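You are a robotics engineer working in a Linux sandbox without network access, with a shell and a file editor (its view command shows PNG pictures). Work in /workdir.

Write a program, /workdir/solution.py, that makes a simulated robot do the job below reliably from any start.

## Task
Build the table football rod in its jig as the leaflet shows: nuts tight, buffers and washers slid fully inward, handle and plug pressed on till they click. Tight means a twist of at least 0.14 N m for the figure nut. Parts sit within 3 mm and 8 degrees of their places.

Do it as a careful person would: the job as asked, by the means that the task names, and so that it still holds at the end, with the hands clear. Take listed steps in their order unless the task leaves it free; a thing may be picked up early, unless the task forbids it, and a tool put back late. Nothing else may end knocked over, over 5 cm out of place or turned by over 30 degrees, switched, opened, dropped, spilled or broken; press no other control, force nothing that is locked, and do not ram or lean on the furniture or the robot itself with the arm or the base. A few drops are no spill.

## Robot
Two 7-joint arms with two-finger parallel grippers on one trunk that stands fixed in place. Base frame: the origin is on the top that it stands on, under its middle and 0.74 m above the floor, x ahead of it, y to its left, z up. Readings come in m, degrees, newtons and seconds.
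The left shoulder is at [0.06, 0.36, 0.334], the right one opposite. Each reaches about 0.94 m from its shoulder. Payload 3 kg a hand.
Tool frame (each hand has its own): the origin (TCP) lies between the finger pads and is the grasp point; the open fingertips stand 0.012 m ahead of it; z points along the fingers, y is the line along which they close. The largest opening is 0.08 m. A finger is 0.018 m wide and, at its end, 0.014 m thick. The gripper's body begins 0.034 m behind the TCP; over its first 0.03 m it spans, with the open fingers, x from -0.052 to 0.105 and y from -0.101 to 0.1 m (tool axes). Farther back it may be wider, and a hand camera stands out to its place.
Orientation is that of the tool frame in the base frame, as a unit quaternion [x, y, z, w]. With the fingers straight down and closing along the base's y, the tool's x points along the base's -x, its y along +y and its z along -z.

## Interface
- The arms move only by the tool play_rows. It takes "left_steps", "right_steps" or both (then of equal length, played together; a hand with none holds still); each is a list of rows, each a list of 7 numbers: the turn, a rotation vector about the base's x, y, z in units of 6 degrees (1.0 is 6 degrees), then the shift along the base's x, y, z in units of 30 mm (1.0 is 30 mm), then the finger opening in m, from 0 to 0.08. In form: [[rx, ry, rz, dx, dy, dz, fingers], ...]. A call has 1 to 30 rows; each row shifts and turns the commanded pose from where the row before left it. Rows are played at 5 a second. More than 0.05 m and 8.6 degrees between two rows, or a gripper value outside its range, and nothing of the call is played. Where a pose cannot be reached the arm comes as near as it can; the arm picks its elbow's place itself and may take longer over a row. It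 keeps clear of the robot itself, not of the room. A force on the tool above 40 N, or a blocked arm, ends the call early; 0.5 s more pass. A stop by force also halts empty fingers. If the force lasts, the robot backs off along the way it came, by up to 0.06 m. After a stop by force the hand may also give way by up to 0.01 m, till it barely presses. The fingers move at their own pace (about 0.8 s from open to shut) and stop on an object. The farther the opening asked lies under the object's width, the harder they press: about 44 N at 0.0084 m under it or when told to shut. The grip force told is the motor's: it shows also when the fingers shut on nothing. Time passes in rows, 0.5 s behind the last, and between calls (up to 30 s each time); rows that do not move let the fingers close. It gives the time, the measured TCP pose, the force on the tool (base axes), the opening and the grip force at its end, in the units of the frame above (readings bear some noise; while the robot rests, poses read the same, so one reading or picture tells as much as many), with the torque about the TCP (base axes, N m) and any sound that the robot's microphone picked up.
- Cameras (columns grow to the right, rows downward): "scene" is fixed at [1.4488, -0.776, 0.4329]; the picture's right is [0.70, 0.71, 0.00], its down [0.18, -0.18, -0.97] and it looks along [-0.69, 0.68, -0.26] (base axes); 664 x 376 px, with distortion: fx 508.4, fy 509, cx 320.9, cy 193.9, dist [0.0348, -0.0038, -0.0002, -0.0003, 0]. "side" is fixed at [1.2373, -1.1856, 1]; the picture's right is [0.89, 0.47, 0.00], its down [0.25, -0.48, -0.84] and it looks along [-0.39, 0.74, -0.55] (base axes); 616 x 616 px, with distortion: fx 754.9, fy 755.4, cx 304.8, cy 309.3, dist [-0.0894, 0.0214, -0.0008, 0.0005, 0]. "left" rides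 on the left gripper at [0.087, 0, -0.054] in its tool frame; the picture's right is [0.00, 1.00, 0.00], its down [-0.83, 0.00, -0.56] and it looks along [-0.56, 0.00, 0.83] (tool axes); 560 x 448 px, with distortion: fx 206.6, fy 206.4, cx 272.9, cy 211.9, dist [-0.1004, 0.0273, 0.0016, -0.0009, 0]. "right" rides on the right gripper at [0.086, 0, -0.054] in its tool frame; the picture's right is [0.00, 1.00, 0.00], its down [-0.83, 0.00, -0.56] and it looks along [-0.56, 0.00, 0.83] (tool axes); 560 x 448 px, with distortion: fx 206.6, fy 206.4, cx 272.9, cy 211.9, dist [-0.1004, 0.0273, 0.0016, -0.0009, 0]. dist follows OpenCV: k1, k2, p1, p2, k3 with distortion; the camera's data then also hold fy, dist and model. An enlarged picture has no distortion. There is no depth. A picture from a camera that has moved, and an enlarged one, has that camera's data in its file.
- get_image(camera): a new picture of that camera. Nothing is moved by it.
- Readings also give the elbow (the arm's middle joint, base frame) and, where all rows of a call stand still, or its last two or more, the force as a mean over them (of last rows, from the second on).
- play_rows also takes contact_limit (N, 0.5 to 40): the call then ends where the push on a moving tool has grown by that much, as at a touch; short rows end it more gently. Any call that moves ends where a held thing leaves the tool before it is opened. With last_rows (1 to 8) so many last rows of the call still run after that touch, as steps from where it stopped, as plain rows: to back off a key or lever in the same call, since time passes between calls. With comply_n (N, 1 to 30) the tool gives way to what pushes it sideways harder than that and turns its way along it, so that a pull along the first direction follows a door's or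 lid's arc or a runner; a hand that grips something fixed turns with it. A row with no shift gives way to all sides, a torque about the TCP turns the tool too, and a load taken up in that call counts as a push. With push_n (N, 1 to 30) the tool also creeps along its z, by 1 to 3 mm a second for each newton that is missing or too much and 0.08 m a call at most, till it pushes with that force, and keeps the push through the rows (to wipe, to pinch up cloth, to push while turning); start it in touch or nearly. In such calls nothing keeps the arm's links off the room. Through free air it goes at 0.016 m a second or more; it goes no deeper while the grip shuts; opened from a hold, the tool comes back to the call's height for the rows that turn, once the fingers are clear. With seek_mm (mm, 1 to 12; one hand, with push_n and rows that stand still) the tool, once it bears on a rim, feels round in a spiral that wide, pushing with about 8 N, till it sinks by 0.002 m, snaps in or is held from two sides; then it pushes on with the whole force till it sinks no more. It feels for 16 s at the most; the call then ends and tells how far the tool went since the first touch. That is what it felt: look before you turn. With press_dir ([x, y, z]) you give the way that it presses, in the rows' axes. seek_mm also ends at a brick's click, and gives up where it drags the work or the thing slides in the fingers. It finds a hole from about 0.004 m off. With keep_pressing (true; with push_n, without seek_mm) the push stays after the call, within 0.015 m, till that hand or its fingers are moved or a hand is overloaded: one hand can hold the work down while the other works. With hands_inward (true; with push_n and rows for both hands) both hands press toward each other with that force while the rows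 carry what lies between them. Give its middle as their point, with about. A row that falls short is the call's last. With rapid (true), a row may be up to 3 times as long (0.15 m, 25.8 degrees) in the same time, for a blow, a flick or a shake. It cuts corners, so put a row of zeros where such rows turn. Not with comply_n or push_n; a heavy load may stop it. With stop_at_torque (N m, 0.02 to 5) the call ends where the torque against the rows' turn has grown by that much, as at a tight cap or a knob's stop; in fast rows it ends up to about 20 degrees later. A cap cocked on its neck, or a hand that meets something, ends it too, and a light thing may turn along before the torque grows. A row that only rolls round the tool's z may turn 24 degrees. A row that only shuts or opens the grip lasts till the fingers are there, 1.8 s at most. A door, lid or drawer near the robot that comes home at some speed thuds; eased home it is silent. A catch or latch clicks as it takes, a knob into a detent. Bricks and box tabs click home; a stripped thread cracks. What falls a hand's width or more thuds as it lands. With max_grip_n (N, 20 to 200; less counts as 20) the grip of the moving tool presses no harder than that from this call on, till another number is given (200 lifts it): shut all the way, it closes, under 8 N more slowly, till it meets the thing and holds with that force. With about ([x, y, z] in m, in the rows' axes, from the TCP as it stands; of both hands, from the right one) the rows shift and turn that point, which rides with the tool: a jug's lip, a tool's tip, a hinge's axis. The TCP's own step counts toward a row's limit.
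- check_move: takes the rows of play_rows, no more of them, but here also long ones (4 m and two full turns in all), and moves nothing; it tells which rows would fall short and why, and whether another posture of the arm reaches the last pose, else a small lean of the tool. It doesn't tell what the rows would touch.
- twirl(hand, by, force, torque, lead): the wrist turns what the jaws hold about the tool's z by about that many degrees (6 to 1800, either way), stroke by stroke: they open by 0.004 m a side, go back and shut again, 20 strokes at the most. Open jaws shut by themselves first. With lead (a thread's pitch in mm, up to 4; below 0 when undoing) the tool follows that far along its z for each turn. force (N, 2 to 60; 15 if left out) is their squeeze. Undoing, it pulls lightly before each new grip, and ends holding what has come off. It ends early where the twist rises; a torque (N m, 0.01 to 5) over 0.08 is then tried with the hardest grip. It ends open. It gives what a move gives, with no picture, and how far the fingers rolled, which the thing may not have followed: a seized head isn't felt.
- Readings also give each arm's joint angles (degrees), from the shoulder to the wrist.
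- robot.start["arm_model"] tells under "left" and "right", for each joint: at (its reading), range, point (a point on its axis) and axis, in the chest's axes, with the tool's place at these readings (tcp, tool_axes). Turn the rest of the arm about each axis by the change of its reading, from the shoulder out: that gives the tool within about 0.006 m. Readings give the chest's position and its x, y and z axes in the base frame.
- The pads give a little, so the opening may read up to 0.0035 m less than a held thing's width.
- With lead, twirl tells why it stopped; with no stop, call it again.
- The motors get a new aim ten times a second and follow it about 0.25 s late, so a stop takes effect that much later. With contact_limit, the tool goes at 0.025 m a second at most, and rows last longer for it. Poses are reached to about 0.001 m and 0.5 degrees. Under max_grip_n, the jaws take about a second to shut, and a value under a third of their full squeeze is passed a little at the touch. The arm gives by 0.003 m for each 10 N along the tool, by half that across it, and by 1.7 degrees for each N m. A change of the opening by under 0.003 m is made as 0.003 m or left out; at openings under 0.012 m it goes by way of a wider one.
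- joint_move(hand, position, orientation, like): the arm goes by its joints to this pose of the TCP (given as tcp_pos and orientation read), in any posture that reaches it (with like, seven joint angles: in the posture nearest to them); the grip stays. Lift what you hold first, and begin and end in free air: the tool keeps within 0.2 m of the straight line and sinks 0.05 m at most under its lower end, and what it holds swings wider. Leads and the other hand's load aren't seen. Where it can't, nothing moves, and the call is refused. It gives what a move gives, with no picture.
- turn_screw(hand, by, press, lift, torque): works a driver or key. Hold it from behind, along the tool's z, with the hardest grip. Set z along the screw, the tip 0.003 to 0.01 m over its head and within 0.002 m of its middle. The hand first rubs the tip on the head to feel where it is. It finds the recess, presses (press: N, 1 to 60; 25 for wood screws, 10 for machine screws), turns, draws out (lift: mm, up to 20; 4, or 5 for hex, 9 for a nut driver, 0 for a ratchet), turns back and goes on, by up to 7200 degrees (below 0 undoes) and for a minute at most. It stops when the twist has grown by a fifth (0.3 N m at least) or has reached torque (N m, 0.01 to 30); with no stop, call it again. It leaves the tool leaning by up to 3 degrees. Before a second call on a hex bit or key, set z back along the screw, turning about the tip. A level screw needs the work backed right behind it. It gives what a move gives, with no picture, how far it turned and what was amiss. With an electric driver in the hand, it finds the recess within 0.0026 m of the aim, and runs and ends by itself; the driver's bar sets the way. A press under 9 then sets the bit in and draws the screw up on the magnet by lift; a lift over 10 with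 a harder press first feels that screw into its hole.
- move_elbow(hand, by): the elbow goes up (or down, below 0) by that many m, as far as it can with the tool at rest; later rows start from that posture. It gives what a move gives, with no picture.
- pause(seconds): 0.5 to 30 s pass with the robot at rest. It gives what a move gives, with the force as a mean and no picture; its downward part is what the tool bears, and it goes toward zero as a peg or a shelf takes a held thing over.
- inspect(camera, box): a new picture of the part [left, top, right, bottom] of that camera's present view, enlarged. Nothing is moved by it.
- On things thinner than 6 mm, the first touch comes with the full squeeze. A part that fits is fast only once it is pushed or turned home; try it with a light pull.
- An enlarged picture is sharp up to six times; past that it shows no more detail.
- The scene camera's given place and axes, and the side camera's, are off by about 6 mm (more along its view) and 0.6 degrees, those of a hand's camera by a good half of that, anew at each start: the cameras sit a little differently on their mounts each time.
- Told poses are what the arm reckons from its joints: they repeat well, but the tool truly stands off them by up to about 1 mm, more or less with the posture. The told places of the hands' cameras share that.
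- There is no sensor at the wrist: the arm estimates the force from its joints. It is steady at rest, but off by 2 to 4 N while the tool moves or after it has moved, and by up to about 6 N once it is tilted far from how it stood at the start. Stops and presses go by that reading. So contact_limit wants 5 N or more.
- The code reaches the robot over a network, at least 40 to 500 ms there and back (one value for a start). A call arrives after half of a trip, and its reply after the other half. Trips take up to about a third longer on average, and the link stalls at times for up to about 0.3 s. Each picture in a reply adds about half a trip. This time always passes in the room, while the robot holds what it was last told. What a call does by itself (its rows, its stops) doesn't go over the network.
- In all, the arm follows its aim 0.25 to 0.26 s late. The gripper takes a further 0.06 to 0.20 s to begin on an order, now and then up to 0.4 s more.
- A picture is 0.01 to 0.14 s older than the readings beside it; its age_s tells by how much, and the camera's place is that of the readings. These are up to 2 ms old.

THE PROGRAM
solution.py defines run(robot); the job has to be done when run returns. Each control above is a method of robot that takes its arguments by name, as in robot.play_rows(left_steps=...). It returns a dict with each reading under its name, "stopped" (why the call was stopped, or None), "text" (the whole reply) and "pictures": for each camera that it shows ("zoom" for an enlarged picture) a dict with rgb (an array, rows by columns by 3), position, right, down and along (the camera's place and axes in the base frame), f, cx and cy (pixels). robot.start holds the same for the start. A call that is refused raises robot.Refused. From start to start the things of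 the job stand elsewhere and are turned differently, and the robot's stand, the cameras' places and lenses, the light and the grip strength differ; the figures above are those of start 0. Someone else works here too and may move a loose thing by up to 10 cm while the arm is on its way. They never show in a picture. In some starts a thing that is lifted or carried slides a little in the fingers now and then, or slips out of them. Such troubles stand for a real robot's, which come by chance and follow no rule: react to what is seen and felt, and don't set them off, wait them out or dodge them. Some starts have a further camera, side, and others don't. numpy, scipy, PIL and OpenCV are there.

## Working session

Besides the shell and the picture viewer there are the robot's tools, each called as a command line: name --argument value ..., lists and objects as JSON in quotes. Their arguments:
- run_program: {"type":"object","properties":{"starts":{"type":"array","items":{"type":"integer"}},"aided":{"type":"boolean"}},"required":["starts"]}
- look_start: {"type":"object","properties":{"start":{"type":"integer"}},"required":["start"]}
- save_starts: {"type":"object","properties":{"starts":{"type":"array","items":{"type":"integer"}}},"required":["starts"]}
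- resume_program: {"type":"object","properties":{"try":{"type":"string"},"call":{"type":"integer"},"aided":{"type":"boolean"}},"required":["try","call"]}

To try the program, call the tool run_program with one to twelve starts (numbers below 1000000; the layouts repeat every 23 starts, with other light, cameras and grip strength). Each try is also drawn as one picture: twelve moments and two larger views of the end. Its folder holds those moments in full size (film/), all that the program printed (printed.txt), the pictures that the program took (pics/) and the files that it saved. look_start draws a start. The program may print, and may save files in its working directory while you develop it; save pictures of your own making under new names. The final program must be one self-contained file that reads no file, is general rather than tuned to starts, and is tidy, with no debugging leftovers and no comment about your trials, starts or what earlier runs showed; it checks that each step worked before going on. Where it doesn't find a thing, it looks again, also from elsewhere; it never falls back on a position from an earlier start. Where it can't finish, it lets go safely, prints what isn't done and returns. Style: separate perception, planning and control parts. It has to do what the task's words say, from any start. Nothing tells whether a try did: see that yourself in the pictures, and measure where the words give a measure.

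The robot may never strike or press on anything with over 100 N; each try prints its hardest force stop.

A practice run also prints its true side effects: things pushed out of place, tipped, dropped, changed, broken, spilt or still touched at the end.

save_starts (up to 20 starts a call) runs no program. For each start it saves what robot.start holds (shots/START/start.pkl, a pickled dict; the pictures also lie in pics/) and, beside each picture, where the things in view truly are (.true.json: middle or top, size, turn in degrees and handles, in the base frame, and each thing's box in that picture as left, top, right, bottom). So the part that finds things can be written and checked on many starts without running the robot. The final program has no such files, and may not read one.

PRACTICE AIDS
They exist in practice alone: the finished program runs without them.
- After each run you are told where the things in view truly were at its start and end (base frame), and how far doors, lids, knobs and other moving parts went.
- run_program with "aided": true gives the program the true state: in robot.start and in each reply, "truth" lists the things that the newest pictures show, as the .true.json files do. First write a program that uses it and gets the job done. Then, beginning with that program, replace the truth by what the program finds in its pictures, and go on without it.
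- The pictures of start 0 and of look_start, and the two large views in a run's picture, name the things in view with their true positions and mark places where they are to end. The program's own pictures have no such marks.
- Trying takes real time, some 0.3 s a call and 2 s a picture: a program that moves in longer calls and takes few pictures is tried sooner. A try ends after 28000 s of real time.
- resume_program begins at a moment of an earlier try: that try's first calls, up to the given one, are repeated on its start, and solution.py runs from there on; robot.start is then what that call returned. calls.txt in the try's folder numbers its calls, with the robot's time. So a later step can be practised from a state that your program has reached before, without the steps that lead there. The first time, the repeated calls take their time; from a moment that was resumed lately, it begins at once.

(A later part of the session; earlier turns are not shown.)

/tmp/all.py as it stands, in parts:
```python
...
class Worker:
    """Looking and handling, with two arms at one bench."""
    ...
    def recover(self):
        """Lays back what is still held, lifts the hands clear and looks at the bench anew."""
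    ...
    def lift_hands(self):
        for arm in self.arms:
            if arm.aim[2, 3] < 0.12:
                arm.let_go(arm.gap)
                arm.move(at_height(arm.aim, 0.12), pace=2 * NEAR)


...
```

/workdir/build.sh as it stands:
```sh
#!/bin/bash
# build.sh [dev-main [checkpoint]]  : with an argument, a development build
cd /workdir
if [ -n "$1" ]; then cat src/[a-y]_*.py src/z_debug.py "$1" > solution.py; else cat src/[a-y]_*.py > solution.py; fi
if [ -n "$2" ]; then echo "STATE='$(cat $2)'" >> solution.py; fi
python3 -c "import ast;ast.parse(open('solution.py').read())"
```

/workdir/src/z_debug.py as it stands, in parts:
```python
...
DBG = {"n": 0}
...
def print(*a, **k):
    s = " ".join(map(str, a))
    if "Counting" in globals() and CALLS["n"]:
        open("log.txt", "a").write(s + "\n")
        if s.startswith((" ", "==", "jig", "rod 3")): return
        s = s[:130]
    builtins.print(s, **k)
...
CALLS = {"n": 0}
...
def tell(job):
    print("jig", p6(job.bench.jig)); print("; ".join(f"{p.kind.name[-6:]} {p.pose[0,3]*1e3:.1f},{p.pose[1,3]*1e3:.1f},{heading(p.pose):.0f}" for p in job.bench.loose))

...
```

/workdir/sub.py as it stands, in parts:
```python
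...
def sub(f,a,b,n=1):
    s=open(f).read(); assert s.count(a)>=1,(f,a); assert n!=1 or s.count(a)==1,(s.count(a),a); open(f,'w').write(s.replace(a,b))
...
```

```bash
cd /workdir && cat src/e_task.py
```

```text
# ============================================================================
# Task
# ============================================================================

# How far a part may be from where it is expected: along and about the base's x, y and z.
IN_JIG = (1.5 * MM, 1.5 * MM, 0.3 * MM, 0.1, 0.1, 1.0)
IN_SPACE = (1.5 * MM, 2 * MM, 1.5 * MM, 0.3, 0.1, 0.5)
UNSEATED = (2 * MM, 2 * MM, 2 * MM, 2.0, 2.0, 2.0)
ON_ROD = (0.7 * MM, 6 * MM, 0.3 * MM, 1.0, 0.1, 1.0)
ON_STUD = (0.5 * MM, 0.5 * MM, 4 * MM, 0.5, 0.5, 1.0)

DOWN = np.array([0.0, 0.0, -1.0])
TOUCH = 6.0
NUT_TORQUES = (0.21, 0.16)


class Worker:
    """Looking and handling, with two arms at one bench."""

    def __init__(self, robot):
        readings = dict(robot.start)
        self.robot = robot
        self.right, self.left = self.arms = [Arm(robot, name, readings) for name in ("right", "left")]
        self.bench = None

    def arm_at(self, *poses):
        return self.left if sum(pose[1, 3] for pose in poses) > 0 else self.right

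    def park(self, arm):
        rest = tool_down((0.45, 0.52 * arm.side, 0.28))
        if length(origin(arm.aim) - origin(rest)) > 0.02:
            arm.travel(rest, 0.16)

    def use(self, arm):
        """Gets the other arm out of this arm's way."""
        self.park(self.left if arm is self.right else self.right)
        return arm

    # ---- looking ----

    def close_up(self, arm, kind, pose, margin):
        points = apply(pose, kind.points)
        return arm.close_up(np.vstack([points + offset for offset in margin * np.vstack([np.eye(3), -np.eye(3)])]))

    def measure(self, arm, kind, guess, spread, search=5 * MM, covers=(), views=()):
        """The pose of a part that is expected near the guess, from a close-up and any earlier views."""
        if arm.load and arm.load.kind is not ROD:
            covers = [*covers, Part(arm.load.kind, arm.pose @ arm.load.pose)]
        views = [*views, self.close_up(arm, kind, guess, search)]
        pose, share = fit_pose(views, with_covers([*kind.shape, *kind.stand], guess, covers), guess, spread, search)
        if share < 0.45:
            raise Trouble(f"the {kind.name} is not where it was expected")
        return pose

    def measure_lying(self, arm, kind, guess):
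        return self.measure(arm, kind, guess, lying_spread(kind), 8 * MM)

    def look_down(self, arm, yaw, target):
        height = self.bench.clear_height
        self.use(arm).travel(camera_over(arm, yaw, target, height), height, CARRY if arm.load else TRAVEL)

    def locate(self, arm, kind, guess):
        """The pose of a fitted part from two views, which also tell its height."""
        self.look_down(arm, -90 * arm.side, origin(guess) + (40 * MM, 0, 0))
        first = self.close_up(arm, kind, guess, 6 * MM)
        self.look_down(arm, -90 * arm.side, origin(guess) - (40 * MM, 0, 0))
        return self.measure(arm, kind, guess, IN_SPACE, views=[first])

    def look_at_load(self, arm):
        """Renews the held part's pose in the tool frame; returns its pose in the base frame."""
        load = arm.load
        if not arm.holds(load.grip):
            raise Trouble(f"the {load.kind.name} has slipped out of the fingers")
        held = held_pose(self.close_up(arm, load.kind, arm.pose @ load.pose, 10 * MM), load.kind, load.pose)
        if held is None:
            raise Trouble(f"the {load.kind.name} does not show in the fingers as it should")
        load.pose = held
        return arm.pose @ held

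    def calibrate_on_jig(self, arm):
        """Finds the outer nest on the arm's side, and by it how the arm's camera sits; returns the nest's place."""
        for x, y in ((0.49, 0.17), (0.55, 0.05), (0.45, 0.32)):
            self.use(arm).travel(survey_pose(arm, x, y * arm.side), 0.16)
            seen = Chart(arm.picture(), 0.01).sightings([NEST], 0.7)
            if len(seen) >= 2:
                nest, views = max(seen, key=lambda part: arm.side * part.pose[1, 3]).pose, []
                for pose in calibration_poses(arm, nest):
                    arm.move(pose)
                    views.append(arm.close_up(apply(nest, box((-38, 38), (-32, 32), (-22, 14)))))
                mount, nest, share = calibrate(views, nest)
                if share > 0.4:
                    arm.mount = mount
                    return origin(nest)
        raise Trouble("the jig was not found")

    def find_jig(self):
        right, left = (self.calibrate_on_jig(arm) for arm in self.arms)
        if abs(length(left - right) - 2 * NEST_PITCH) > 4 * MM:
            raise Trouble("the nests do not stand as the jig's do")
        self.bench = Bench(levelled(through(right, left)))

    def survey(self, ahead, aside):
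        """Looks down on the strip of the bench about that spot beside the jig and renews what is known of it."""
        bench = self.bench
        x, y, _ = origin(bench.jig) + (ahead, aside, 0)
        arm = self.use(self.arm_at(shift(x, y)))
        arm.opening = WIDE_OPEN
        arm.travel(survey_pose(arm, x, y), bench.clear_height)
        view = arm.picture()

        def charted(parts):
            covers = [points for part in bench.nests + bench.fitted + parts for points in part.outlines]
            return Chart(view, bench.mat, covers, bench.plate.outlines[0])

        def confirmed(sightings):
            for seen in sightings:
                if abs(seen.pose[1, 3] - y) < 0.26:
                    part = recognised(self.close_up(arm, seen.kind, seen.pose, 14 * MM), seen, bench.mat)
                    if part:
                        yield part

        rods = [rod for rod in bench.all_of(ROD) if abs(rod.pose[1, 3] - y) > 0.25] or list(confirmed(bench.all_of(ROD)))
        if not rods and not any(part.kind is ROD for part in bench.fitted):
            rods = list(itertools.islice(confirmed(charted([]).sightings([ROD])), 1))
        chart = charted(rods)
        found = list(confirmed(chart.sightings([FRONT, HANDLE, PLUG, NUT, BUFFER, WASHER])))
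        for part in bench.loose:
            if part.kind is not ROD and all(length(origin(part.pose) - origin(new.pose)) > 18 * MM for new in found):
                found += [part] if abs(part.pose[1, 3] - y) > 0.25 else confirmed([part])
        bench.loose = rods + found
        strip = chart.seen & (np.abs(Chart.CORNER[1] + np.arange(Chart.CELLS[1]) * Chart.CELL - y) < 0.26)
        fringes = grown(np.uint8(chart.colours["red"] + chart.colours["brass"] > 0.3), 2) > 0
        bench.wood[strip] = ((chart.colours["wood"] > 0.5) & ~fringes)[strip]
        bench.on_mat |= chart.on_mat > 0
        for rod in rods:
            bench.rests |= grown(Chart.drawn(rod.outlines), 12) > 0

    def survey_bench(self):
        self.survey(0.035, 0.255)
        self.survey(0.035, -0.185)

    def loose_parts(self, kind):
        """The loose parts of a kind. If none is known, the bench is searched from more spots."""
        for spot in ((0.035, 0.05), (0.11, 0.38), (0.11, -0.3), (-0.05, 0.2), (-0.05, -0.2), (0.13, 0.0)):
            if not self.bench.all_of(kind):
                self.survey(*spot)
        if not self.bench.all_of(kind):
            raise Trouble(f"no {kind.name} was found")
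        return self.bench.all_of(kind)

    # ---- handling ----

    def take(self, arm, part, grip, later=None):
        """Grips a loose part and lifts it off."""
        bench, kind = self.bench, part.kind
        for _ in range(3):
            way = way_in(bench.relief([part]), arm, grip, part.pose, later)
            if way is None:
                raise Trouble(f"the hand does not fit in by the {kind.name}")
            tool, arm.opening = way
            self.use(arm).travel(at_height(tool, bench.mat + 55 * MM), bench.clear_height)
            expected, part.pose = part.pose, self.measure_lying(arm, kind, part.pose)
            if np.abs(apply(part.pose, kind.points) - apply(expected, kind.points)).max() < 3 * MM:
                break
        tool = min(grip.tools(part.pose), key=lambda each: length(difference(each, tool)[3:]))
        out = way_out(bench, part, tool, grip.width)
        if out is None:
            raise Trouble(f"the {kind.name} is caught under the rod")
        arm.move(at_height(tool, bench.mat + 48 * MM), pace=NEAR, settle=0)
        if arm.feel(tool, 3 * MM, TOUCH + 2):
            raise Trouble(f"the fingers met something on the way to the {kind.name}")
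        arm.set_fingers(grip.width - grip.squeeze)
        if not arm.holds(grip):
            raise Trouble(f"the fingers missed the {kind.name}")
        bench.loose.remove(part)
        arm.load = Load(kind, inverse(tool) @ part.pose, grip, moved(part.pose, out))
        arm.move(raised(tool, MM), raised(moved(tool, out), MM), raised(moved(tool, out), 15 * MM), pace=3 * MM, settle=0)

    def fetch(self, kind, seat, arm=None, keyed=True):
        """Takes the loose part of that kind that lies nearest to its seat; returns the arm that holds it."""
        grip = FITTING_GRIPS[kind]
        for _ in range(5):
            parts = sorted(self.loose_parts(kind), key=lambda part: length(origin(part.pose) - origin(seat)))
            for part in parts:
                hand = arm or self.arm_at(part.pose, seat)
                if way_in(self.bench.relief([part]), hand, grip, part.pose, seat if keyed else None):
                    self.take(hand, part, grip, seat if keyed else None)
                    return hand
            if not self.set_aside(parts):
                break
        raise Trouble(f"no {kind.name} can be gripped")

    def set_aside(self, parts):
        """Moves one of the parts toward where the hand can take it for fitting; returns whether it found a way."""
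        for part in parts:
            arm = self.arm_at(part.pose)
            grip = shifting_grip(self.bench.relief([part]), arm, part.kind, part.pose)
            if grip:
                self.take(arm, part, grip)
                self.lay_down(arm, free_place(self.bench, arm))
                return True
        for part in parts:
            arm = self.arm_at(part.pose)
            plan = nudge_plan(self.bench, arm, part) if part.kind in (BACK, FRONT) else None
            if plan:
                self.nudge(arm, part, *plan)
                return True
        return False

    def lay_down(self, arm, place):
        """Lays the held part at that place or, without one, back where it was taken."""
        bench, load = self.bench, arm.load
        place = load.taken if place is None else place
        yaw = tool_yaw(place @ inverse(load.pose))
        arm.travel(at_height(tool_down(origin(place @ inverse(load.pose)), yaw), bench.mat + 55 * MM),
                   bench.clear_height, CARRY)
        with contextlib.suppress(Trouble):
            self.look_at_load(arm)
        tool = place @ inverse(load.pose)
        if tilt(tool, FINGERS_DOWN) > 12:
            tool = moved(tool_down(origin(place), yaw), -tool_down((0, 0, 0), yaw)[:3, :3] @ origin(load.pose))
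        arm.move(raised(tool, 20 * MM), pace=NEAR, settle=0)
        arm.feel(tool, 2 * MM, TOUCH)
        arm.let_go(load.grip.width)
        arm.move(at_height(arm.aim, bench.mat + 55 * MM), pace=2 * NEAR)
        bench.loose.append(Part(load.kind, self.measure_lying(arm, load.kind, place)))

    def nudge(self, arm, part, tool, push, after):
        """Pushes a figure half aside with the shut fingers."""
        bench, arm.opening = self.bench, 0.0
        self.use(arm).travel(at_height(tool, bench.mat + 55 * MM), bench.clear_height)
        change = self.measure_lying(arm, part.kind, part.pose) @ inverse(part.pose)
        tool = tool_down(origin(change @ tool), tool_yaw(change @ tool))
        arm.move(at_height(tool, bench.mat + 48 * MM), pace=NEAR)
        if arm.feel(tool, 3 * MM, TOUCH + 2):
            raise Trouble(f"the fingers met something beside the {part.kind.name}")
        arm.feel(moved(tool, push), 2 * MM, TOUCH)
        arm.move(moved(arm.aim, -2 * MM * push / length(push)), pace=2 * MM, settle=0)
        arm.move(at_height(arm.aim, bench.mat + 55 * MM), pace=NEAR)
        part.pose = self.measure(arm, part.kind, change @ after, (10 * MM, 10 * MM, 0.1 * MM, 0.1, 0.1, 15), 15 * MM)

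    def tool_for(self, arm, pose):
        """The tool pose that gives the held part this pose."""
        tool = pose @ inverse(arm.load.pose)
        if tilt(tool, FINGERS_DOWN) > 20:
            raise Trouble(f"the {arm.load.kind.name} has swung too far in the fingers")
        return tool

    def insert(self, arm, entry, way, depth, step):
        """Leads the held part along the way through the entry pose and that much deeper.

        Where it meets something it tries again beside, step by step. Returns the offset that worked.
        """
        start = self.tool_for(arm, moved(entry, -6 * MM * way))
        arm.travel(start, self.bench.clear_height, CARRY)
        for aside in search_pattern(way, step):
            self.look_at_load(arm)
            start = self.tool_for(arm, moved(entry, aside - 4 * MM * way))
            arm.move(start, pace=NEAR)
            arm.feel(moved(start, (depth + 4 * MM) * way), CREEP, TOUCH)
            with contextlib.suppress(Trouble):
                if (origin(self.look_at_load(arm)) - origin(entry)) @ way > depth - 2 * MM:
                    return aside
            arm.move(moved(start, -2 * MM * way), pace=2 * MM)
        raise Trouble(f"the {arm.load.kind.name} does not go on")

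    def leave(self, arm, kind, pose):
        """Lets go of a part that has been put on, and rises off it."""
        self.bench.fitted.append(Part(kind, pose))
        arm.let_go(arm.load.grip.width)
        arm.move(raised(arm.aim, 35 * MM), pace=2 * NEAR)

    def get_behind(self, arm, face, opening):
        """Puts the fingers on the rod's axis just outside of that face, ready to push it."""
        arm.opening = opening + (14 * MM if opening else 0)
        tool = tool_down(apply(face, (0, FINGER_EDGE + 5 * MM, 3 * MM)), heading(face) - 90)
        self.use(arm).travel(raised(tool, 28 * MM), self.bench.clear_height)
        if arm.feel(tool, 3 * MM, TOUCH + 2):
            raise Trouble("the fingers met something beside the rod")
        arm.set_fingers(opening)

    def recover(self):
        """Lays back what is still held, lifts the hands clear and looks at the bench anew."""
        for arm in self.arms:
            if arm.load and not arm.holds(arm.load.grip):
                arm.load = None
        if all(arm.load for arm in self.arms):
            self.lay_rod_back()
        for arm in self.arms:
            with contextlib.suppress(Trouble):
                if arm.load:
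                    self.lay_down(arm, None)
        self.lift_hands()
        if self.bench:
            self.survey_bench()

    def lay_rod_back(self):
        height = max(arm.aim[2, 3] for arm in self.arms) + 35 * MM
        tools = {arm: arm.load.taken @ inverse(arm.load.pose) for arm in self.arms}
        move({arm: [at_height(arm.aim, height), at_height(tool, height), raised(tool, 20 * MM)]
< truncated lines 303-309 >
... arm.opening = None, 30 * MM
        play({arm: arm.still_rows(3) for arm in self.arms})
        move({arm: [raised(arm.aim, 45 * MM)] for arm in self.arms}, 2 * NEAR)

    def lift_hands(self):
        for arm in self.arms:
            if arm.aim[2, 3] < 0.12:
                arm.let_go(arm.gap)
                arm.move(at_height(arm.aim, 0.12), pace=2 * NEAR)


class Job(Worker):
    """The leaflet's steps."""

    def steps(self):
        sides = ((-1, "right"), (1, "left"))
        steps = [("finding the jig", self.find_jig), ("finding the parts", self.survey_bench)]
        steps += [(f"figure back {k + 1}", partial(self.fit_back, k)) for k in range(3)]
        steps += [("rod", self.fit_rod)]
        steps += [(f"figure front {k + 1}", partial(self.fit_front, k)) for k in range(3)]
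        for k in range(3):
            steps += [(f"nut {k + 1}", partial(self.put_nut_on, k)), (f"tightening nut {k + 1}", partial(self.tighten, k))]
        for kind, (side, name) in itertools.product((BUFFER, WASHER), sides):
            steps += [(f"{name} {kind.name}", partial(self.put_ring_on, kind, side)),
                      (f"sliding the {name} {kind.name} in", partial(self.slide_in, kind, side))]
        steps += [("handle", self.put_handle_on), ("pressing the handle on", partial(self.press_home, HANDLE)),
                  ("plug", self.put_plug_in), ("pressing the plug in", partial(self.press_home, PLUG))]
        return steps + [(f"checking the {name} rings", partial(self.slide_in, WASHER, side)) for side, name in sides]

    def attempt(self, name, step, tries=5):
        for _ in range(tries):
            try:
                step()
                return True
            except (Trouble, self.robot.Refused) as trouble:
                print(f"{name}: {trouble}")
                with contextlib.suppress(Trouble, self.robot.Refused):
                    self.recover()
        return False

    def do(self):
        steps = self.steps()
        while steps and self.attempt(*steps[0]):
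            steps.pop(0)
        with contextlib.suppress(Trouble, self.robot.Refused):
            self.lift_hands()
            for arm in self.arms:
                self.park(arm)
        print("Not done: " + ", ".join(name for name, _ in steps) if steps else "The rod is built.")

    # ---- figures and rod ----

    def make_way(self):
        """Moves aside the fronts that could not be gripped any more once the rod and the figures lie in the jig."""
        bench = self.bench
        for _ in range(10):
            relief = bench.relief_with_figures(bench.all_of(FRONT, BACK))
            hindered = [part for part in bench.all_of(FRONT) if not way_in(
                relief, self.arm_at(part.pose), FITTING_GRIPS[FRONT], part.pose, bench.seat(1))]
            if not self.set_aside(hindered):
                return

    def check_seated(self, arm, kind, seat):
        pose = self.measure(arm, kind, seat, UNSEATED)
        if length(origin(pose) - origin(seat)) > 2.5 * MM or length(difference(pose, seat)[3:]) > 5:
            raise Trouble(f"the {kind.name} does not sit in its place")

    def fit_back(self, k):
        bench = self.bench
        if k == 2:
            self.make_way()
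        arm = self.fetch(BACK, bench.seat(k))
        self.look_down(arm, tool_yaw(bench.seat(k) @ inverse(arm.load.pose)), origin(bench.seat(k)))
        seat = self.measure(arm, NEST, bench.nests[k].pose, IN_JIG) @ SEAT_IN_NEST
        self.insert(arm, raised(seat, 7 * MM), DOWN, 7.5 * MM, 1.2 * MM)
        self.leave(arm, BACK, seat)
        self.check_seated(arm, BACK, seat)

    def fit_front(self, k):
        bench = self.bench
        arm = self.fetch(FRONT, bench.seat(k))
        self.look_down(arm, tool_yaw(bench.seat(k) @ inverse(arm.load.pose)), origin(bench.seat(k)))
        seat = self.measure(arm, BACK, bench.seat(k), IN_JIG, covers=[Part(ROD_PIECE, bench.seat(k))])
        self.insert(arm, raised(seat, STUD_TIP), DOWN, 7 * MM, 0.8 * MM)
        arm.feel(self.tool_for(arm, raised(seat, -0.5 * MM)), 2 * MM, TOUCH)
        self.leave(arm, FRONT, seat)
        self.check_seated(arm, FIGURE, seat)

    def see_hole(self, arm, guess):
        mouth = cross_hole(arm.close_up(apply(guess, box((-14, 14), (-14, 14), (6, 7)))), guess)
        if mouth is None:
            raise Trouble("a hole of the rod does not show")
        return mouth

    def take_rod(self):
        """Grips the rod with both hands, each so that its camera looks down on an outer hole."""
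        bench, grip = self.bench, FITTING_GRIPS[ROD]
        part = self.loose_parts(ROD)[0]
        rod = levelled(part.pose @ inverse(BAND_FROM_MIDDLE_HOLE))

        def tools(height):
            return {arm: [tool_down(apply(rod, (0, arm.side * (NEST_PITCH + 76 * MM), 3 * MM + height)),
                                    heading(rod) + 90 * arm.side)] for arm in self.arms}

        for arm, (tool,) in tools(40 * MM).items():
            arm.opening = 30 * MM
            arm.travel(at_height(tool, 0.16), 0.16)
        move(tools(40 * MM))
        mouths = [self.see_hole(arm, rod @ shift(y=arm.side * NEST_PITCH)) for arm in self.arms]
        if abs(length(mouths[1] - mouths[0]) - 2 * NEST_PITCH) > 3 * MM:
            raise Trouble("the rod's holes do not show where they belong")
        rod = at_height(through(*mouths), rod[2, 3])
        move(tools(25 * MM), NEAR, settle=0)
        if play(rows_along(tools(0), 3 * MM, 2), contact_limit=TOUCH + 2):
            raise Trouble("the fingers met something on the way to the rod")
        for arm in self.arms:
            arm.opening = grip.width - grip.squeeze
        play({arm: arm.still_rows(3) for arm in self.arms})
        if not all(arm.holds(grip) for arm in self.arms):
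            raise Trouble("the fingers missed the rod")
        bench.loose.remove(part)
        for arm in self.arms:
            arm.load = Load(ROD, inverse(arm.pose) @ rod, grip, rod)
        move(tools(20 * MM), NEAR, settle=0)

    def look_at_rod(self):
        """Renews the held rod's pose from the places of the two holes; returns it."""
        if not all(arm.holds(arm.load.grip) for arm in self.arms):
            raise Trouble("the rod has slipped out of the fingers")
        known = self.right.pose @ self.right.load.pose
        rod = through(*(apply(arm.pose, (0, 0, 3 * MM)) for arm in self.arms))
        offset = apply(inverse(rod), origin(known))[1]
        rod = rod @ shift(y=offset) @ turn(y=rotation_vector(inverse(rod) @ known)[1])
        holes = [rod @ shift(y=arm.side * NEST_PITCH) for arm in self.arms]
        misses = [apply(inverse(hole), self.see_hole(arm, hole)) for arm, hole in zip(self.arms, holes)]
        aside = np.mean(misses, axis=0)[0]
        roll = rotation_vector(inverse(through(*map(origin, holes))) @ rod)[1] + np.degrees(np.arctan(aside / (6.8 * MM)))
        rod = through(*(apply(hole, (x - aside, y, 0)) for hole, (x, y, _) in zip(holes, misses))) @ turn(y=roll)
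        for arm in self.arms:
            arm.load.pose = inverse(arm.pose) @ rod
        return rod

    def fit_rod(self):
        bench = self.bench

        def holding(rod):
            return {arm: [rod @ inverse(arm.load.pose)] for arm in self.arms}

        self.make_way()
        self.take_rod()
        seat, hover = bench.seat(1), STUD_TIP + 12 * MM
        move(holding(at_height(self.right.load.taken, seat[2, 3] + hover + 6 * MM)), 2 * NEAR, settle=0)
        move(holding(raised(seat, hover + 6 * MM)), 2 * NEAR)
        for aside in search_pattern(DOWN, 0.7 * MM):
            for _ in range(4):
                rod = self.look_at_rod()
                seat = through(*(origin(self.measure(arm, BACK, bench.seat(1 + arm.side), IN_JIG, covers=[
                    Part(ROD_PIECE, rod @ shift(y=arm.side * NEST_PITCH))])) for arm in self.arms))
                miss = difference(rod, moved(raised(seat, hover), aside))
                if length(miss[:2]) < 0.5 * MM and abs(miss[2]) < 2 * MM and abs(miss[4]) < 2 and abs(miss[5]) < 0.15:
                    break
                move(holding(moved(raised(seat, hover), aside)), NEAR)
            if not play(rows_along(holding(moved(raised(seat, 20 * MM), aside)), CREEP, 2), contact_limit=TOUCH + 1):
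                play(rows_along(holding(raised(seat, -0.5 * MM)), 2 * MM, 2), contact_limit=TOUCH + 1)
                if all((arm.pose @ arm.load.pose)[2, 3] < seat[2, 3] + 2.5 * MM for arm in self.arms):
                    self.let_rod_go()
                    bench.fitted.append(Part(ROD, seat @ BAND_FROM_MIDDLE_HOLE))
                    return
            move(holding(moved(raised(seat, hover), aside)), 2 * MM)
        raise Trouble("the rod does not go over the studs")

    # ---- nuts ----

    def put_nut_on(self, k):
        bench = self.bench
        arm = self.fetch(NUT, bench.seat(k), keyed=False)
        yaw = -90 * arm.side
        self.look_down(arm, yaw, origin(bench.seat(k)))
        seat = self.measure(arm, FIGURE, bench.seat(k), IN_JIG)
        entry = shift(*origin(seat)) @ shift(z=STUD_TIP) @ turn(z=heading(arm.pose @ arm.load.pose))
        self.insert(arm, entry, DOWN, 4.7 * MM, 0.8 * MM)
        bench.fitted.append(Part(NUT, raised(seat, HALF_THICKNESS)))
        arm.let_go(arm.load.grip.width)

    def tighten(self, k):
        """Turns the nut down till it sits on the figure and the twist has reached the torque twice in a row."""
        bench, grip = self.bench, FITTING_GRIPS[NUT]
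        seat = shift(*origin(bench.seat(k))) @ shift(z=HALF_THICKNESS)
        arm = self.use(min(self.arms, key=lambda arm: length(origin(arm.aim) - origin(seat))))
        nut, tight, slips = raised(seat, 4 * MM), 0, 0
        if length(origin(arm.aim) - origin(nut)) > 25 * MM:
            arm.opening = grip.width + 12 * MM
            arm.travel(tool_down(origin(nut) + (0, 0, 25 * MM), -90 * arm.side), bench.clear_height)
        for _ in range(10):
            nut = self.measure(arm, NUT, nut, ON_STUD)
            left = nut[2, 3] - seat[2, 3]
            if tight >= 2 and left < 0.7 * MM:
                arm.move(raised(arm.aim, 30 * MM), pace=2 * NEAR)
                return
            arm.move(tool_down(origin(nut) + (0, 0, 15.5 * MM), tool_yaw(arm.aim)), pace=2 * MM)
            reached = arm.twirl(360 * max(left, 0) / THREAD_PITCH + 240, NUT_TORQUES[0 if slips < 2 else 1])
            tight, slips = tight + 1 if reached else 0, slips + (not reached and left < 0.4 * MM)
        raise Trouble("the nut does not get tight")

    # ---- what goes on the rod's ends ----

    def rod_end(self, arm):
        """The pose of the rod's end on the arm's side, with y outward."""
        bench, side = self.bench, arm.side
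        figure = origin(self.locate(arm, FIGURE, bench.seat(1 + side)))
        end = bench.outward(side, ROD_ENDS[side])
        if side < 0:
            return moved(end, figure - origin(bench.seat(0)))
        band = origin(self.locate(arm, ROD, bench.seat(1) @ BAND_FROM_MIDDLE_HOLE))
        return moved(through(figure, band), (figure - band) / 2) @ shift(y=ROD_ENDS[side] - NEST_PITCH)

    def put_ring_on(self, kind, side):
        arm, seat = self.arm_at(shift(y=side)), self.bench.ring_seat(kind, side)
        end = self.rod_end(arm)
        self.fetch(kind, end, arm, keyed=False)
        if arm.load.pose[0, 1] < 0:
            arm.load.pose, arm.load.taken = (pose @ turn(z=180) for pose in (arm.load.pose, arm.load.taken))
        self.insert(arm, end @ shift(y=HALF_LENGTHS[kind]), -end[:3, 1], 8 * MM, 1.2 * MM)
        stand_off = max(0, FINGER_EDGE + 2 * MM - HALF_LENGTHS[kind] - arm.load.pose[0, 3])
        goal = end @ shift(y=apply(inverse(end), origin(seat))[1] + stand_off)
        arm.feel(self.tool_for(arm, goal), NEAR, TOUCH + 2)
        self.leave(arm, kind, arm.pose @ arm.load.pose)

    def slide_in(self, kind, side):
        """Pushes a ring inward, with the fingers astride the rod, till it is seen at its seat."""
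        arm, seat = self.arm_at(shift(y=side)), self.bench.ring_seat(kind, side)
        ring = next(part for part in self.bench.fitted if part.kind is kind and side * part.pose[1, 3] > 0)
        for pushes in range(4):
            guess = seat @ shift(y=apply(inverse(seat), origin(ring.pose))[1], z=-0.6 * MM)
            self.look_down(arm, -90 * side, origin(guess))
            ring.pose = self.measure(arm, kind, guess, ON_ROD, 8 * MM, [Part(ROD_PIECE, guess)])
            across, short, _ = apply(inverse(seat), origin(ring.pose))
            if short < (1.1 + 0.3 * pushes) * MM:
                return
            self.get_behind(arm, seat @ shift(across, short + HALF_LENGTHS[kind]), 18 * MM)
            arm.feel(moved(arm.aim, -(short + 5 * MM) * seat[:3, 1]), 2 * MM, TOUCH)
            arm.move(moved(arm.aim, 4 * MM * seat[:3, 1]), pace=2 * MM, settle=0)
            arm.move(raised(arm.aim, 30 * MM), pace=NEAR, settle=0)
            ring.pose = seat
        raise Trouble(f"the {kind.name} does not slide fully in")

    def put_handle_on(self):
        arm = self.left
        end = self.rod_end(arm)
        entry, way = end @ shift(y=HALF_LENGTHS[HANDLE]), -end[:3, 1]
        self.fetch(HANDLE, entry, arm)
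        self.insert(arm, entry, way, 8 * MM, 1.2 * MM)
        arm.feel(self.tool_for(arm, moved(entry, (HANDLE_BORE - 2 * MM) * way)), 2 * MM, TOUCH + 2)
        self.press_in_grip(arm, way)

    def put_plug_in(self):
        arm = self.left
        handle = next(part for part in self.bench.fitted if part.kind is HANDLE)
        handle.pose = self.locate(arm, HANDLE, handle.pose)
        entry, way = handle.pose @ shift(y=HALF_LENGTHS[HANDLE] + SPIGOT), -handle.pose[:3, 1]
        self.fetch(PLUG, entry, arm)
        self.insert(arm, entry, way, 6 * MM, 1.2 * MM)
        self.press_in_grip(arm, way)

    def press_in_grip(self, arm, way):
        """Presses the held part home, as hard as a grip can be trusted to, and lets go of it."""
        arm.press(way, 16 * MM, 16)
        pose = arm.pose @ arm.load.pose
        self.leave(arm, arm.load.kind, self.bench.outward(1, apply(inverse(self.bench.seat(1)), origin(pose))[1]))

    def press_home(self, kind):
        """Unless the part has clicked in the grip, pushes on its end with the shut fingers till it does."""
        arm = self.left
        part = next(part for part in self.bench.fitted if part.kind is kind)
        if not arm.clicked:
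            part.pose = self.locate(arm, kind, part.pose)
            self.get_behind(arm, part.pose @ shift(y=kind.points[:, 1].max()), 0.0)
            arm.feel(moved(arm.aim, -4 * MM * part.pose[:3, 1]), CREEP, TOUCH)
            clicked = arm.press(-part.pose[:3, 1], 26 * MM, 32)
            arm.move(moved(arm.aim, 6 * MM * part.pose[:3, 1]), pace=2 * MM)
            arm.move(raised(arm.aim, 35 * MM), pace=2 * NEAR)
            if not clicked:
                raise Trouble(f"the {kind.name} has not clicked")


def run(robot):
    Job(robot).do()
```

```bash
cd /workdir && cat src/z_debug.py && cat sub.py && sed -n 298,312p src/e_task.py && cat dev/main.py && ls runs | tail -8
```

```text
# ---- development only ----
import pickle, time, traceback
np.set_printoptions(suppress=True, precision=2, linewidth=200)
DBG = {"n": 0}
import builtins
def print(*a, **k):
    s = " ".join(map(str, a))
    if "Counting" in globals() and CALLS["n"]:
        open("log.txt", "a").write(s + "\n")
        if s.startswith((" ", "==", "jig", "rod 3")): return
        s = s[:130]
    builtins.print(s, **k)
def p6(T): return np.r_[origin(T) * 1e3, Rotation.from_matrix(T[:3, :3]).as_euler("xyz", degrees=True)]
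def d6(a, b):
    d = difference(a, b); return np.r_[d[:3] * 1e3, d[3:]]
def save_view(v, tag):
    DBG["n"] += 1
    ok, png = cv2.imencode(".png", v.rgb)
    pickle.dump(dict(png=png, f=v.focal[0], fy=v.focal[1], cx=v.middle[0], cy=v.middle[1], dist=v.dist, tool=v.tool, mount=v.mount, gap=v.gap), open(f"v{DBG['n']:03d}_{tag}.pkl", "wb"))
def load_view(f):
    d = pickle.load(open(f, "rb")); d["rgb"] = cv2.imdecode(d["png"], 1); return View(d, d["tool"], d["mount"], d["gap"])
def overlay(v, shape, to_camera):
    im = v.rgb[:, :, ::-1].copy()
    for h in v.hand_outlines(): cv2.polylines(im, [np.round(np.clip(h, -3000, 3000)).astype(np.int32)], True, (255, 200, 0), 1)
    for cue, P, N in outline(v, shape, to_camera):
        q = v.pixels(apply(to_camera, P)); o, ok = find_edges(v.cue(cue), q, N, 3)
        for a, g in zip(q, ok & (abs(o) < 1.5)): cv2.circle(im, tuple(np.round(a * 16).astype(int)), 14, (0, 255, 0) if g else (255, 0, 255), -1, cv2.LINE_AA, 4)
    return cv2.resize(im, (560, 448))
_align = align
def align(views, shape, place, spread, search, *a):
    x, shares = _align(views, shape, place, spread, search, *a)
    DBG["share"] = shares
    if DBG.get("draw", True):
        T = [overlay(v, shape, place(x, k)) for k, v in enumerate(views)]
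        DBG["f"] = DBG.get("f", 0) + 1
        cv2.putText(T[0], f"fit{DBG['f']} " + " ".join(f"{s:.2f}" for s in shares), (4, 30), 0, .6, (0, 255, 255), 2)
        if len(T) > 3:
            T += [T[0] * 0] * (-len(T) % 3); im = np.vstack([np.hstack(T[i:i + 3]) for i in range(0, len(T), 3)])
        else: im = np.hstack(T)
        cv2.imwrite(f"fit{DBG['f']:03d}.jpg", im)
    DBG["x"] = x
    return x, shares
_pic, _close = Arm.picture, Arm.close_up
def _p(self):
    v = _pic(self); save_view(v, self.name + "_full"); return v
def _c(self, *a, **k):
    v = _close(self, *a, **k); save_view(v, self.name + "_zoom"); return v
Arm.picture, Arm.close_up = _p, _c
def show(arm, tag=""):
    r = arm.readings; h = arm.name
    print(tag, h, "t", r["t"], origin(arm.pose) * 1e3, "err", d6(arm.pose, arm.aim), "F", arm.force, "T", r[h + "_ft_torque"], "gap", arm.gap, r[h + "_finger_force"], "STOP" if r["stopped"] else "")
import base64, zlib, copy
KINDS = {k.name: k for k in list(globals().values()) if isinstance(k, Kind)}
def _flat(o, memo):
    if isinstance(o, Kind): return ("@kind", o.name)
    if isinstance(o, Counting): return ("@robot",)
    if type(o).__name__ in ("Job", "Arm", "Bench", "Part", "Load", "Grip"):
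        if id(o) in memo: return ("@ref", id(o))
        memo[id(o)] = 1
        return ("@obj", type(o).__name__, id(o), {k: _flat(v, memo) for k, v in vars(o).items() if k not in ("readings", "lens")})
    if isinstance(o, list): return ("@list", [_flat(v, memo) for v in o])
    if isinstance(o, dict): return ("@dict", [(_flat(k, memo), _flat(v, memo)) for k, v in o.items()])
    if isinstance(o, tuple): return ("@tuple", [_flat(v, memo) for v in o])
    return o
def _unflat(o, memo, robot):
    if not isinstance(o, tuple): return o
    U = lambda v: _unflat(v, memo, robot)
    if o[0] == "@kind": return KINDS[o[1]]
    if o[0] == "@robot": return robot
    if o[0] == "@ref": return memo[o[1]]
    if o[0] == "@list": return [U(v) for v in o[1]]
    if o[0] == "@tuple": return tuple(U(v) for v in o[1])
    if o[0] == "@dict": return {U(k): U(v) for k, v in o[1]}
    x = memo[o[2]] = object.__new__(globals()[o[1]])
    for k, v in o[3].items(): setattr(x, k, U(v))
    return x
def checkpoint(job, tag, quiet=False):
    st = dict(job=_flat(job, {}), lens=[({k: v for k, v in a.lens.items() if k != "rgb"}, a.lens["rgb"].shape) for a in job.arms],
              readings={k: v for k, v in job.left.readings.items() if k not in ("pictures", "truth", "arm_model")}, n=CALLS["n"], step=tag, dbg={k: DBG.get(k, 0) for k in "nf"})
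    open(f"ck_{CALLS['n']}.txt", "w").write(base64.b64encode(zlib.compress(pickle.dumps(st))).decode())
    print(f"== {tag} (call {CALLS['n']} t {job.left.readings['t']} v{DBG['n']} fit{DBG.get('f', 0)})")
CALLS = {"n": 0}
class Counting:
    def __init__(self, robot): self._r = robot; self.start = robot.start; self.Refused = robot.Refused
    def __getattr__(self, k):
        f = getattr(self._r, k)
        def g(*a, **kw):
            CALLS["n"] += 1; r = f(*a, **kw)
            if "left_joint angles" in r: open("joints.txt", "a").write(f"{CALLS['n']} {k} {r['t']} " + " ".join(f"{h[0].upper()} {np.round(r[h + '_joint angles']).astype(int)} {np.round(np.array(r[h + '_tcp_pos']) * 1e3).astype(int)} e{np.round(np.array(r[h + '_elbow']) * 1e3).astype(int)}" for h in ("right", "left")) + "\n")
            if k not in ("get_image", "inspect") or "heard" in r["text"]:
                extra = [l for l in r["text"].split("\n") if l.strip() and not l.startswith(("left_", "right_", "left joints", "right joints", "chest", "t:", "stops so far"))]
                if extra and DBG.get("say", True): print(f"   [{CALLS['n']} {k} t={r.get('t')}]", " | ".join(extra).replace("the commanded pose now lies on the row's line, as far along as the tool got", "").replace("the force on the tool changed by as much as was asked", "touch")[:300])
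                if "heard" in r["text"] and not DBG.get("hk"): DBG["hk"] = 1; print("   keys", {k: v for k, v in r.items() if "hear" in k or "sound" in k})
            return r
        return g
def make_job(robot):
    robot = Counting(robot)
    if "STATE" not in globals(): return Job(robot)
    st = pickle.loads(zlib.decompress(base64.b64decode(STATE)))
    job = _unflat(st["job"], {}, robot)
    for a, (lens, shape) in zip(job.arms, st["lens"]): a.lens, a.readings = dict(lens, rgb=np.zeros(shape, np.uint8)), st["readings"]
    CALLS["n"] = st["n"]; DBG["from"] = st["step"]; DBG.update(st["dbg"])
    return job
_steps, _attempt = Job.steps, Job.attempt
def steps_(self):
    L = _steps(self); names = [s[0] for s in L]
    return L[names.index(DBG.get("from", names[0])):names.index(DBG["to"]) + 1 if "to" in DBG else None]
def attempt_(self, name, *a, **k):
    checkpoint(self, name); r = _attempt(self, name, *a, **k)
    if name == "finding the parts": tell(self)
    return r
Job.steps, Job.attempt = steps_, attempt_
def logged(cls, name, fmt):
    f = getattr(cls, name)
    def g(self, *a, **k):
        r = f(self, *a, **k); print("   " + fmt(self, r, *a)); return r
    setattr(cls, name, g)
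logged(Worker, "measure", lambda j, r, arm, kind, guess, *a: f"measure {kind.name} {p6(r)} d {d6(r, guess)} share {min(DBG['share']):.2f} fit{DBG['f']}")
logged(Worker, "look_at_load", lambda j, r, arm: f"load {p6(r)} held {p6(arm.load.pose)} gap {arm.gap*1e3:.1f} F {arm.force} share {min(DBG['share']):.2f} fit{DBG['f']}")
logged(Job, "look_at_rod", lambda j, r: f"rod {p6(r)} v{DBG['n']}")
logged(Job, "rod_end", lambda j, r, arm: f"rod end {p6(r)}")
logged(Arm, "feel", lambda a, r, goal, *x: f"feel {a.name} at {origin(a.pose)*1e3} short {(origin(goal)-origin(a.pose))*1e3} F {a.force} {'STOP' if r else ''}")
logged(Arm, "press", lambda a, r, *x: f"press at {origin(a.pose)*1e3} F {a.force} clicked {r}")
logged(Worker, "lay_down", lambda j, r, arm, place: f"laid down at {None if place is None else p6(place)}")
logged(Worker, "nudge", lambda j, r, arm, part, tool, by, after: f"nudged by {by*1e3} to {p6(part.pose)}")
def tell(job):
    print("jig", p6(job.bench.jig)); print("; ".join(f"{p.kind.name[-6:]} {p.pose[0,3]*1e3:.1f},{p.pose[1,3]*1e3:.1f},{heading(p.pose):.0f}" for p in job.bench.loose))

_rec = recognised
def recognised(view, seen, mat):
    DBG["draw"] = False; p = _rec(view, seen, mat); DBG["draw"] = True
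    q = p or seen; sh = fit_pose([view], [*q.kind.shape, *q.kind.stand], q.pose, [1e-4] * 3 + [.01] * 3, 0)[1]
    if p is None or sh < .7: print("  candidate", seen.kind.name, p6(seen.pose)[:2], "->", p and p.kind.name, round(sh, 2), "fit", DBG["f"])
    return p
A,B,C,D,T,Z=['/workdir/src/'+n for n in('a_model.py','b_perception.py','c_planning.py','d_control.py','e_task.py','z_debug.py')]
def sub(f,a,b,n=1):
    s=open(f).read(); assert s.count(a)>=1,(f,a); assert n!=1 or s.count(a)==1,(s.count(a),a); open(f,'w').write(s.replace(a,b))
def between(f,a,b,new):
    s=open(f).read(); i=s.index(a); j=s.index(b,i+1); open(f,'w').write(s[:i]+new+s[j:])

    def lay_rod_back(self):
        height = max(arm.aim[2, 3] for arm in self.arms) + 35 * MM
        tools = {arm: arm.load.taken @ inverse(arm.load.pose) for arm in self.arms}
        move({arm: [at_height(arm.aim, height), at_height(tool, height), raised(tool, 20 * MM)]
              for arm, tool in tools.items()}, 2 * NEAR)
        play(rows_along({arm: [tool] for arm, tool in tools.items()}, 2 * MM, 2), contact_limit=TOUCH)
        self.let_rod_go()

    def let_rod_go(self):
        for arm in self.arms:
            arm.load, arm.opening = None, 30 * MM
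        play({arm: arm.still_rows(3) for arm in self.arms})
        move({arm: [raised(arm.aim, 45 * MM)] for arm in self.arms}, 2 * NEAR)

def run(robot):
    make_job(robot).do()
033_start2
034_start2
035_start2
036_start2
037_start25
037_start3
037_start4
037_start5
```

```bash
cd /workdir && cat runs/037_start4/printed.txt | grep -v "^  " | cut -c1-220 | head -60
```

```text
== finding the jig (call 0 t 0.0 v0 fit0)
== finding the parts (call 42 t 80.2 v18 fit2)
jig [456.13  -4.43  41.06   0.     0.     0.1 ]
rod 360.7,344.8,0; e back 603.0,-154.9,-0; e back 602.9,-225.1,-0; e back 603.0,-84.7,-0; nut 661.3,60.5,0; nut 661.2,10.4,-0; buffer 652.0,-315.2,0; washer 579.3,-315.2,0;  front 444.6,323.9,-163;  front 569.7,255.2,77;
== figure back 1 (call 69 t 107.0 v38 fit20)
figure back 1: the figure back is not where it was expected
== figure back 2 (call 122 t 186.4 v66 fit46)
== figure back 3 (call 138 t 217.2 v71 fit51)
figure back 3: a move was stopped: stopped in row 6 (right hand): the held thing left the tool; the commanded pose is now the measured one
== rod (call 227 t 382.9 v104 fit82)
rod: a hole of the rod does not show
rod: a hole of the rod does not show
rod: a hole of the rod does not show
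rod: the fingers missed the rod
rod: the fingers missed the rod
Not done: rod, figure front 1, figure front 2, figure front 3, nut 1, tightening nut 1, nut 2, tightening nut 2, nut 3, tightening nut 3, right buffer, sliding the right buffer in, left buffer, sliding the left buffer in
```

```bash
cd /workdir && python3 - <<'E'
from sub import *
sub(T,'''            except (Trouble, self.robot.Refused) as trouble:
                print(f"{name}: {trouble}")
                with contextlib.suppress(Trouble, self.robot.Refused):
                    self.recover()''','''            except self.setbacks as trouble:
                print(f"{name}: {trouble}")
                with contextlib.suppress(*self.setbacks):
                    self.recover()''')
sub(T,'''        with contextlib.suppress(Trouble, self.robot.Refused):
            self.lift_hands()''','''        with contextlib.suppress(*self.setbacks):
            self.lift_hands()''')
sub(T,'''        self.bench = None

    def arm_at''','''        self.bench = None
        self.setbacks = (Trouble, robot.Refused, cv2.error, ValueError, LookupError)

    def arm_at''')
sub(Z,'''_rec = recognised''','''_recover = Worker.recover
def recover_(self):
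    print("   " + traceback.format_exc(limit=-3).replace("\\n", "\\n   "))
    try: _recover(self)
    except Exception as e:
        print("recover failed:", repr(e)); print("   " + traceback.format_exc(limit=-3).replace("\\n", "\\n   ")); raise
    if self.bench: tell(self)
Worker.recover = recover_
_rec = recognised''')
sub(Z,'''    if isinstance(o, Kind): return ("@kind", o.name)''','''    if isinstance(o, Kind): return ("@kind", o.name)
    if isinstance(o, type): return None''')
sub(Z,'''    CALLS["n"] = st["n"]; DBG["from"]''','''    job.setbacks = (Trouble, robot.Refused, cv2.error, ValueError, LookupError)
    CALLS["n"] = st["n"]; DBG["from"]''')
E
./build.sh dev/main.py
```

```text
(no output)
```

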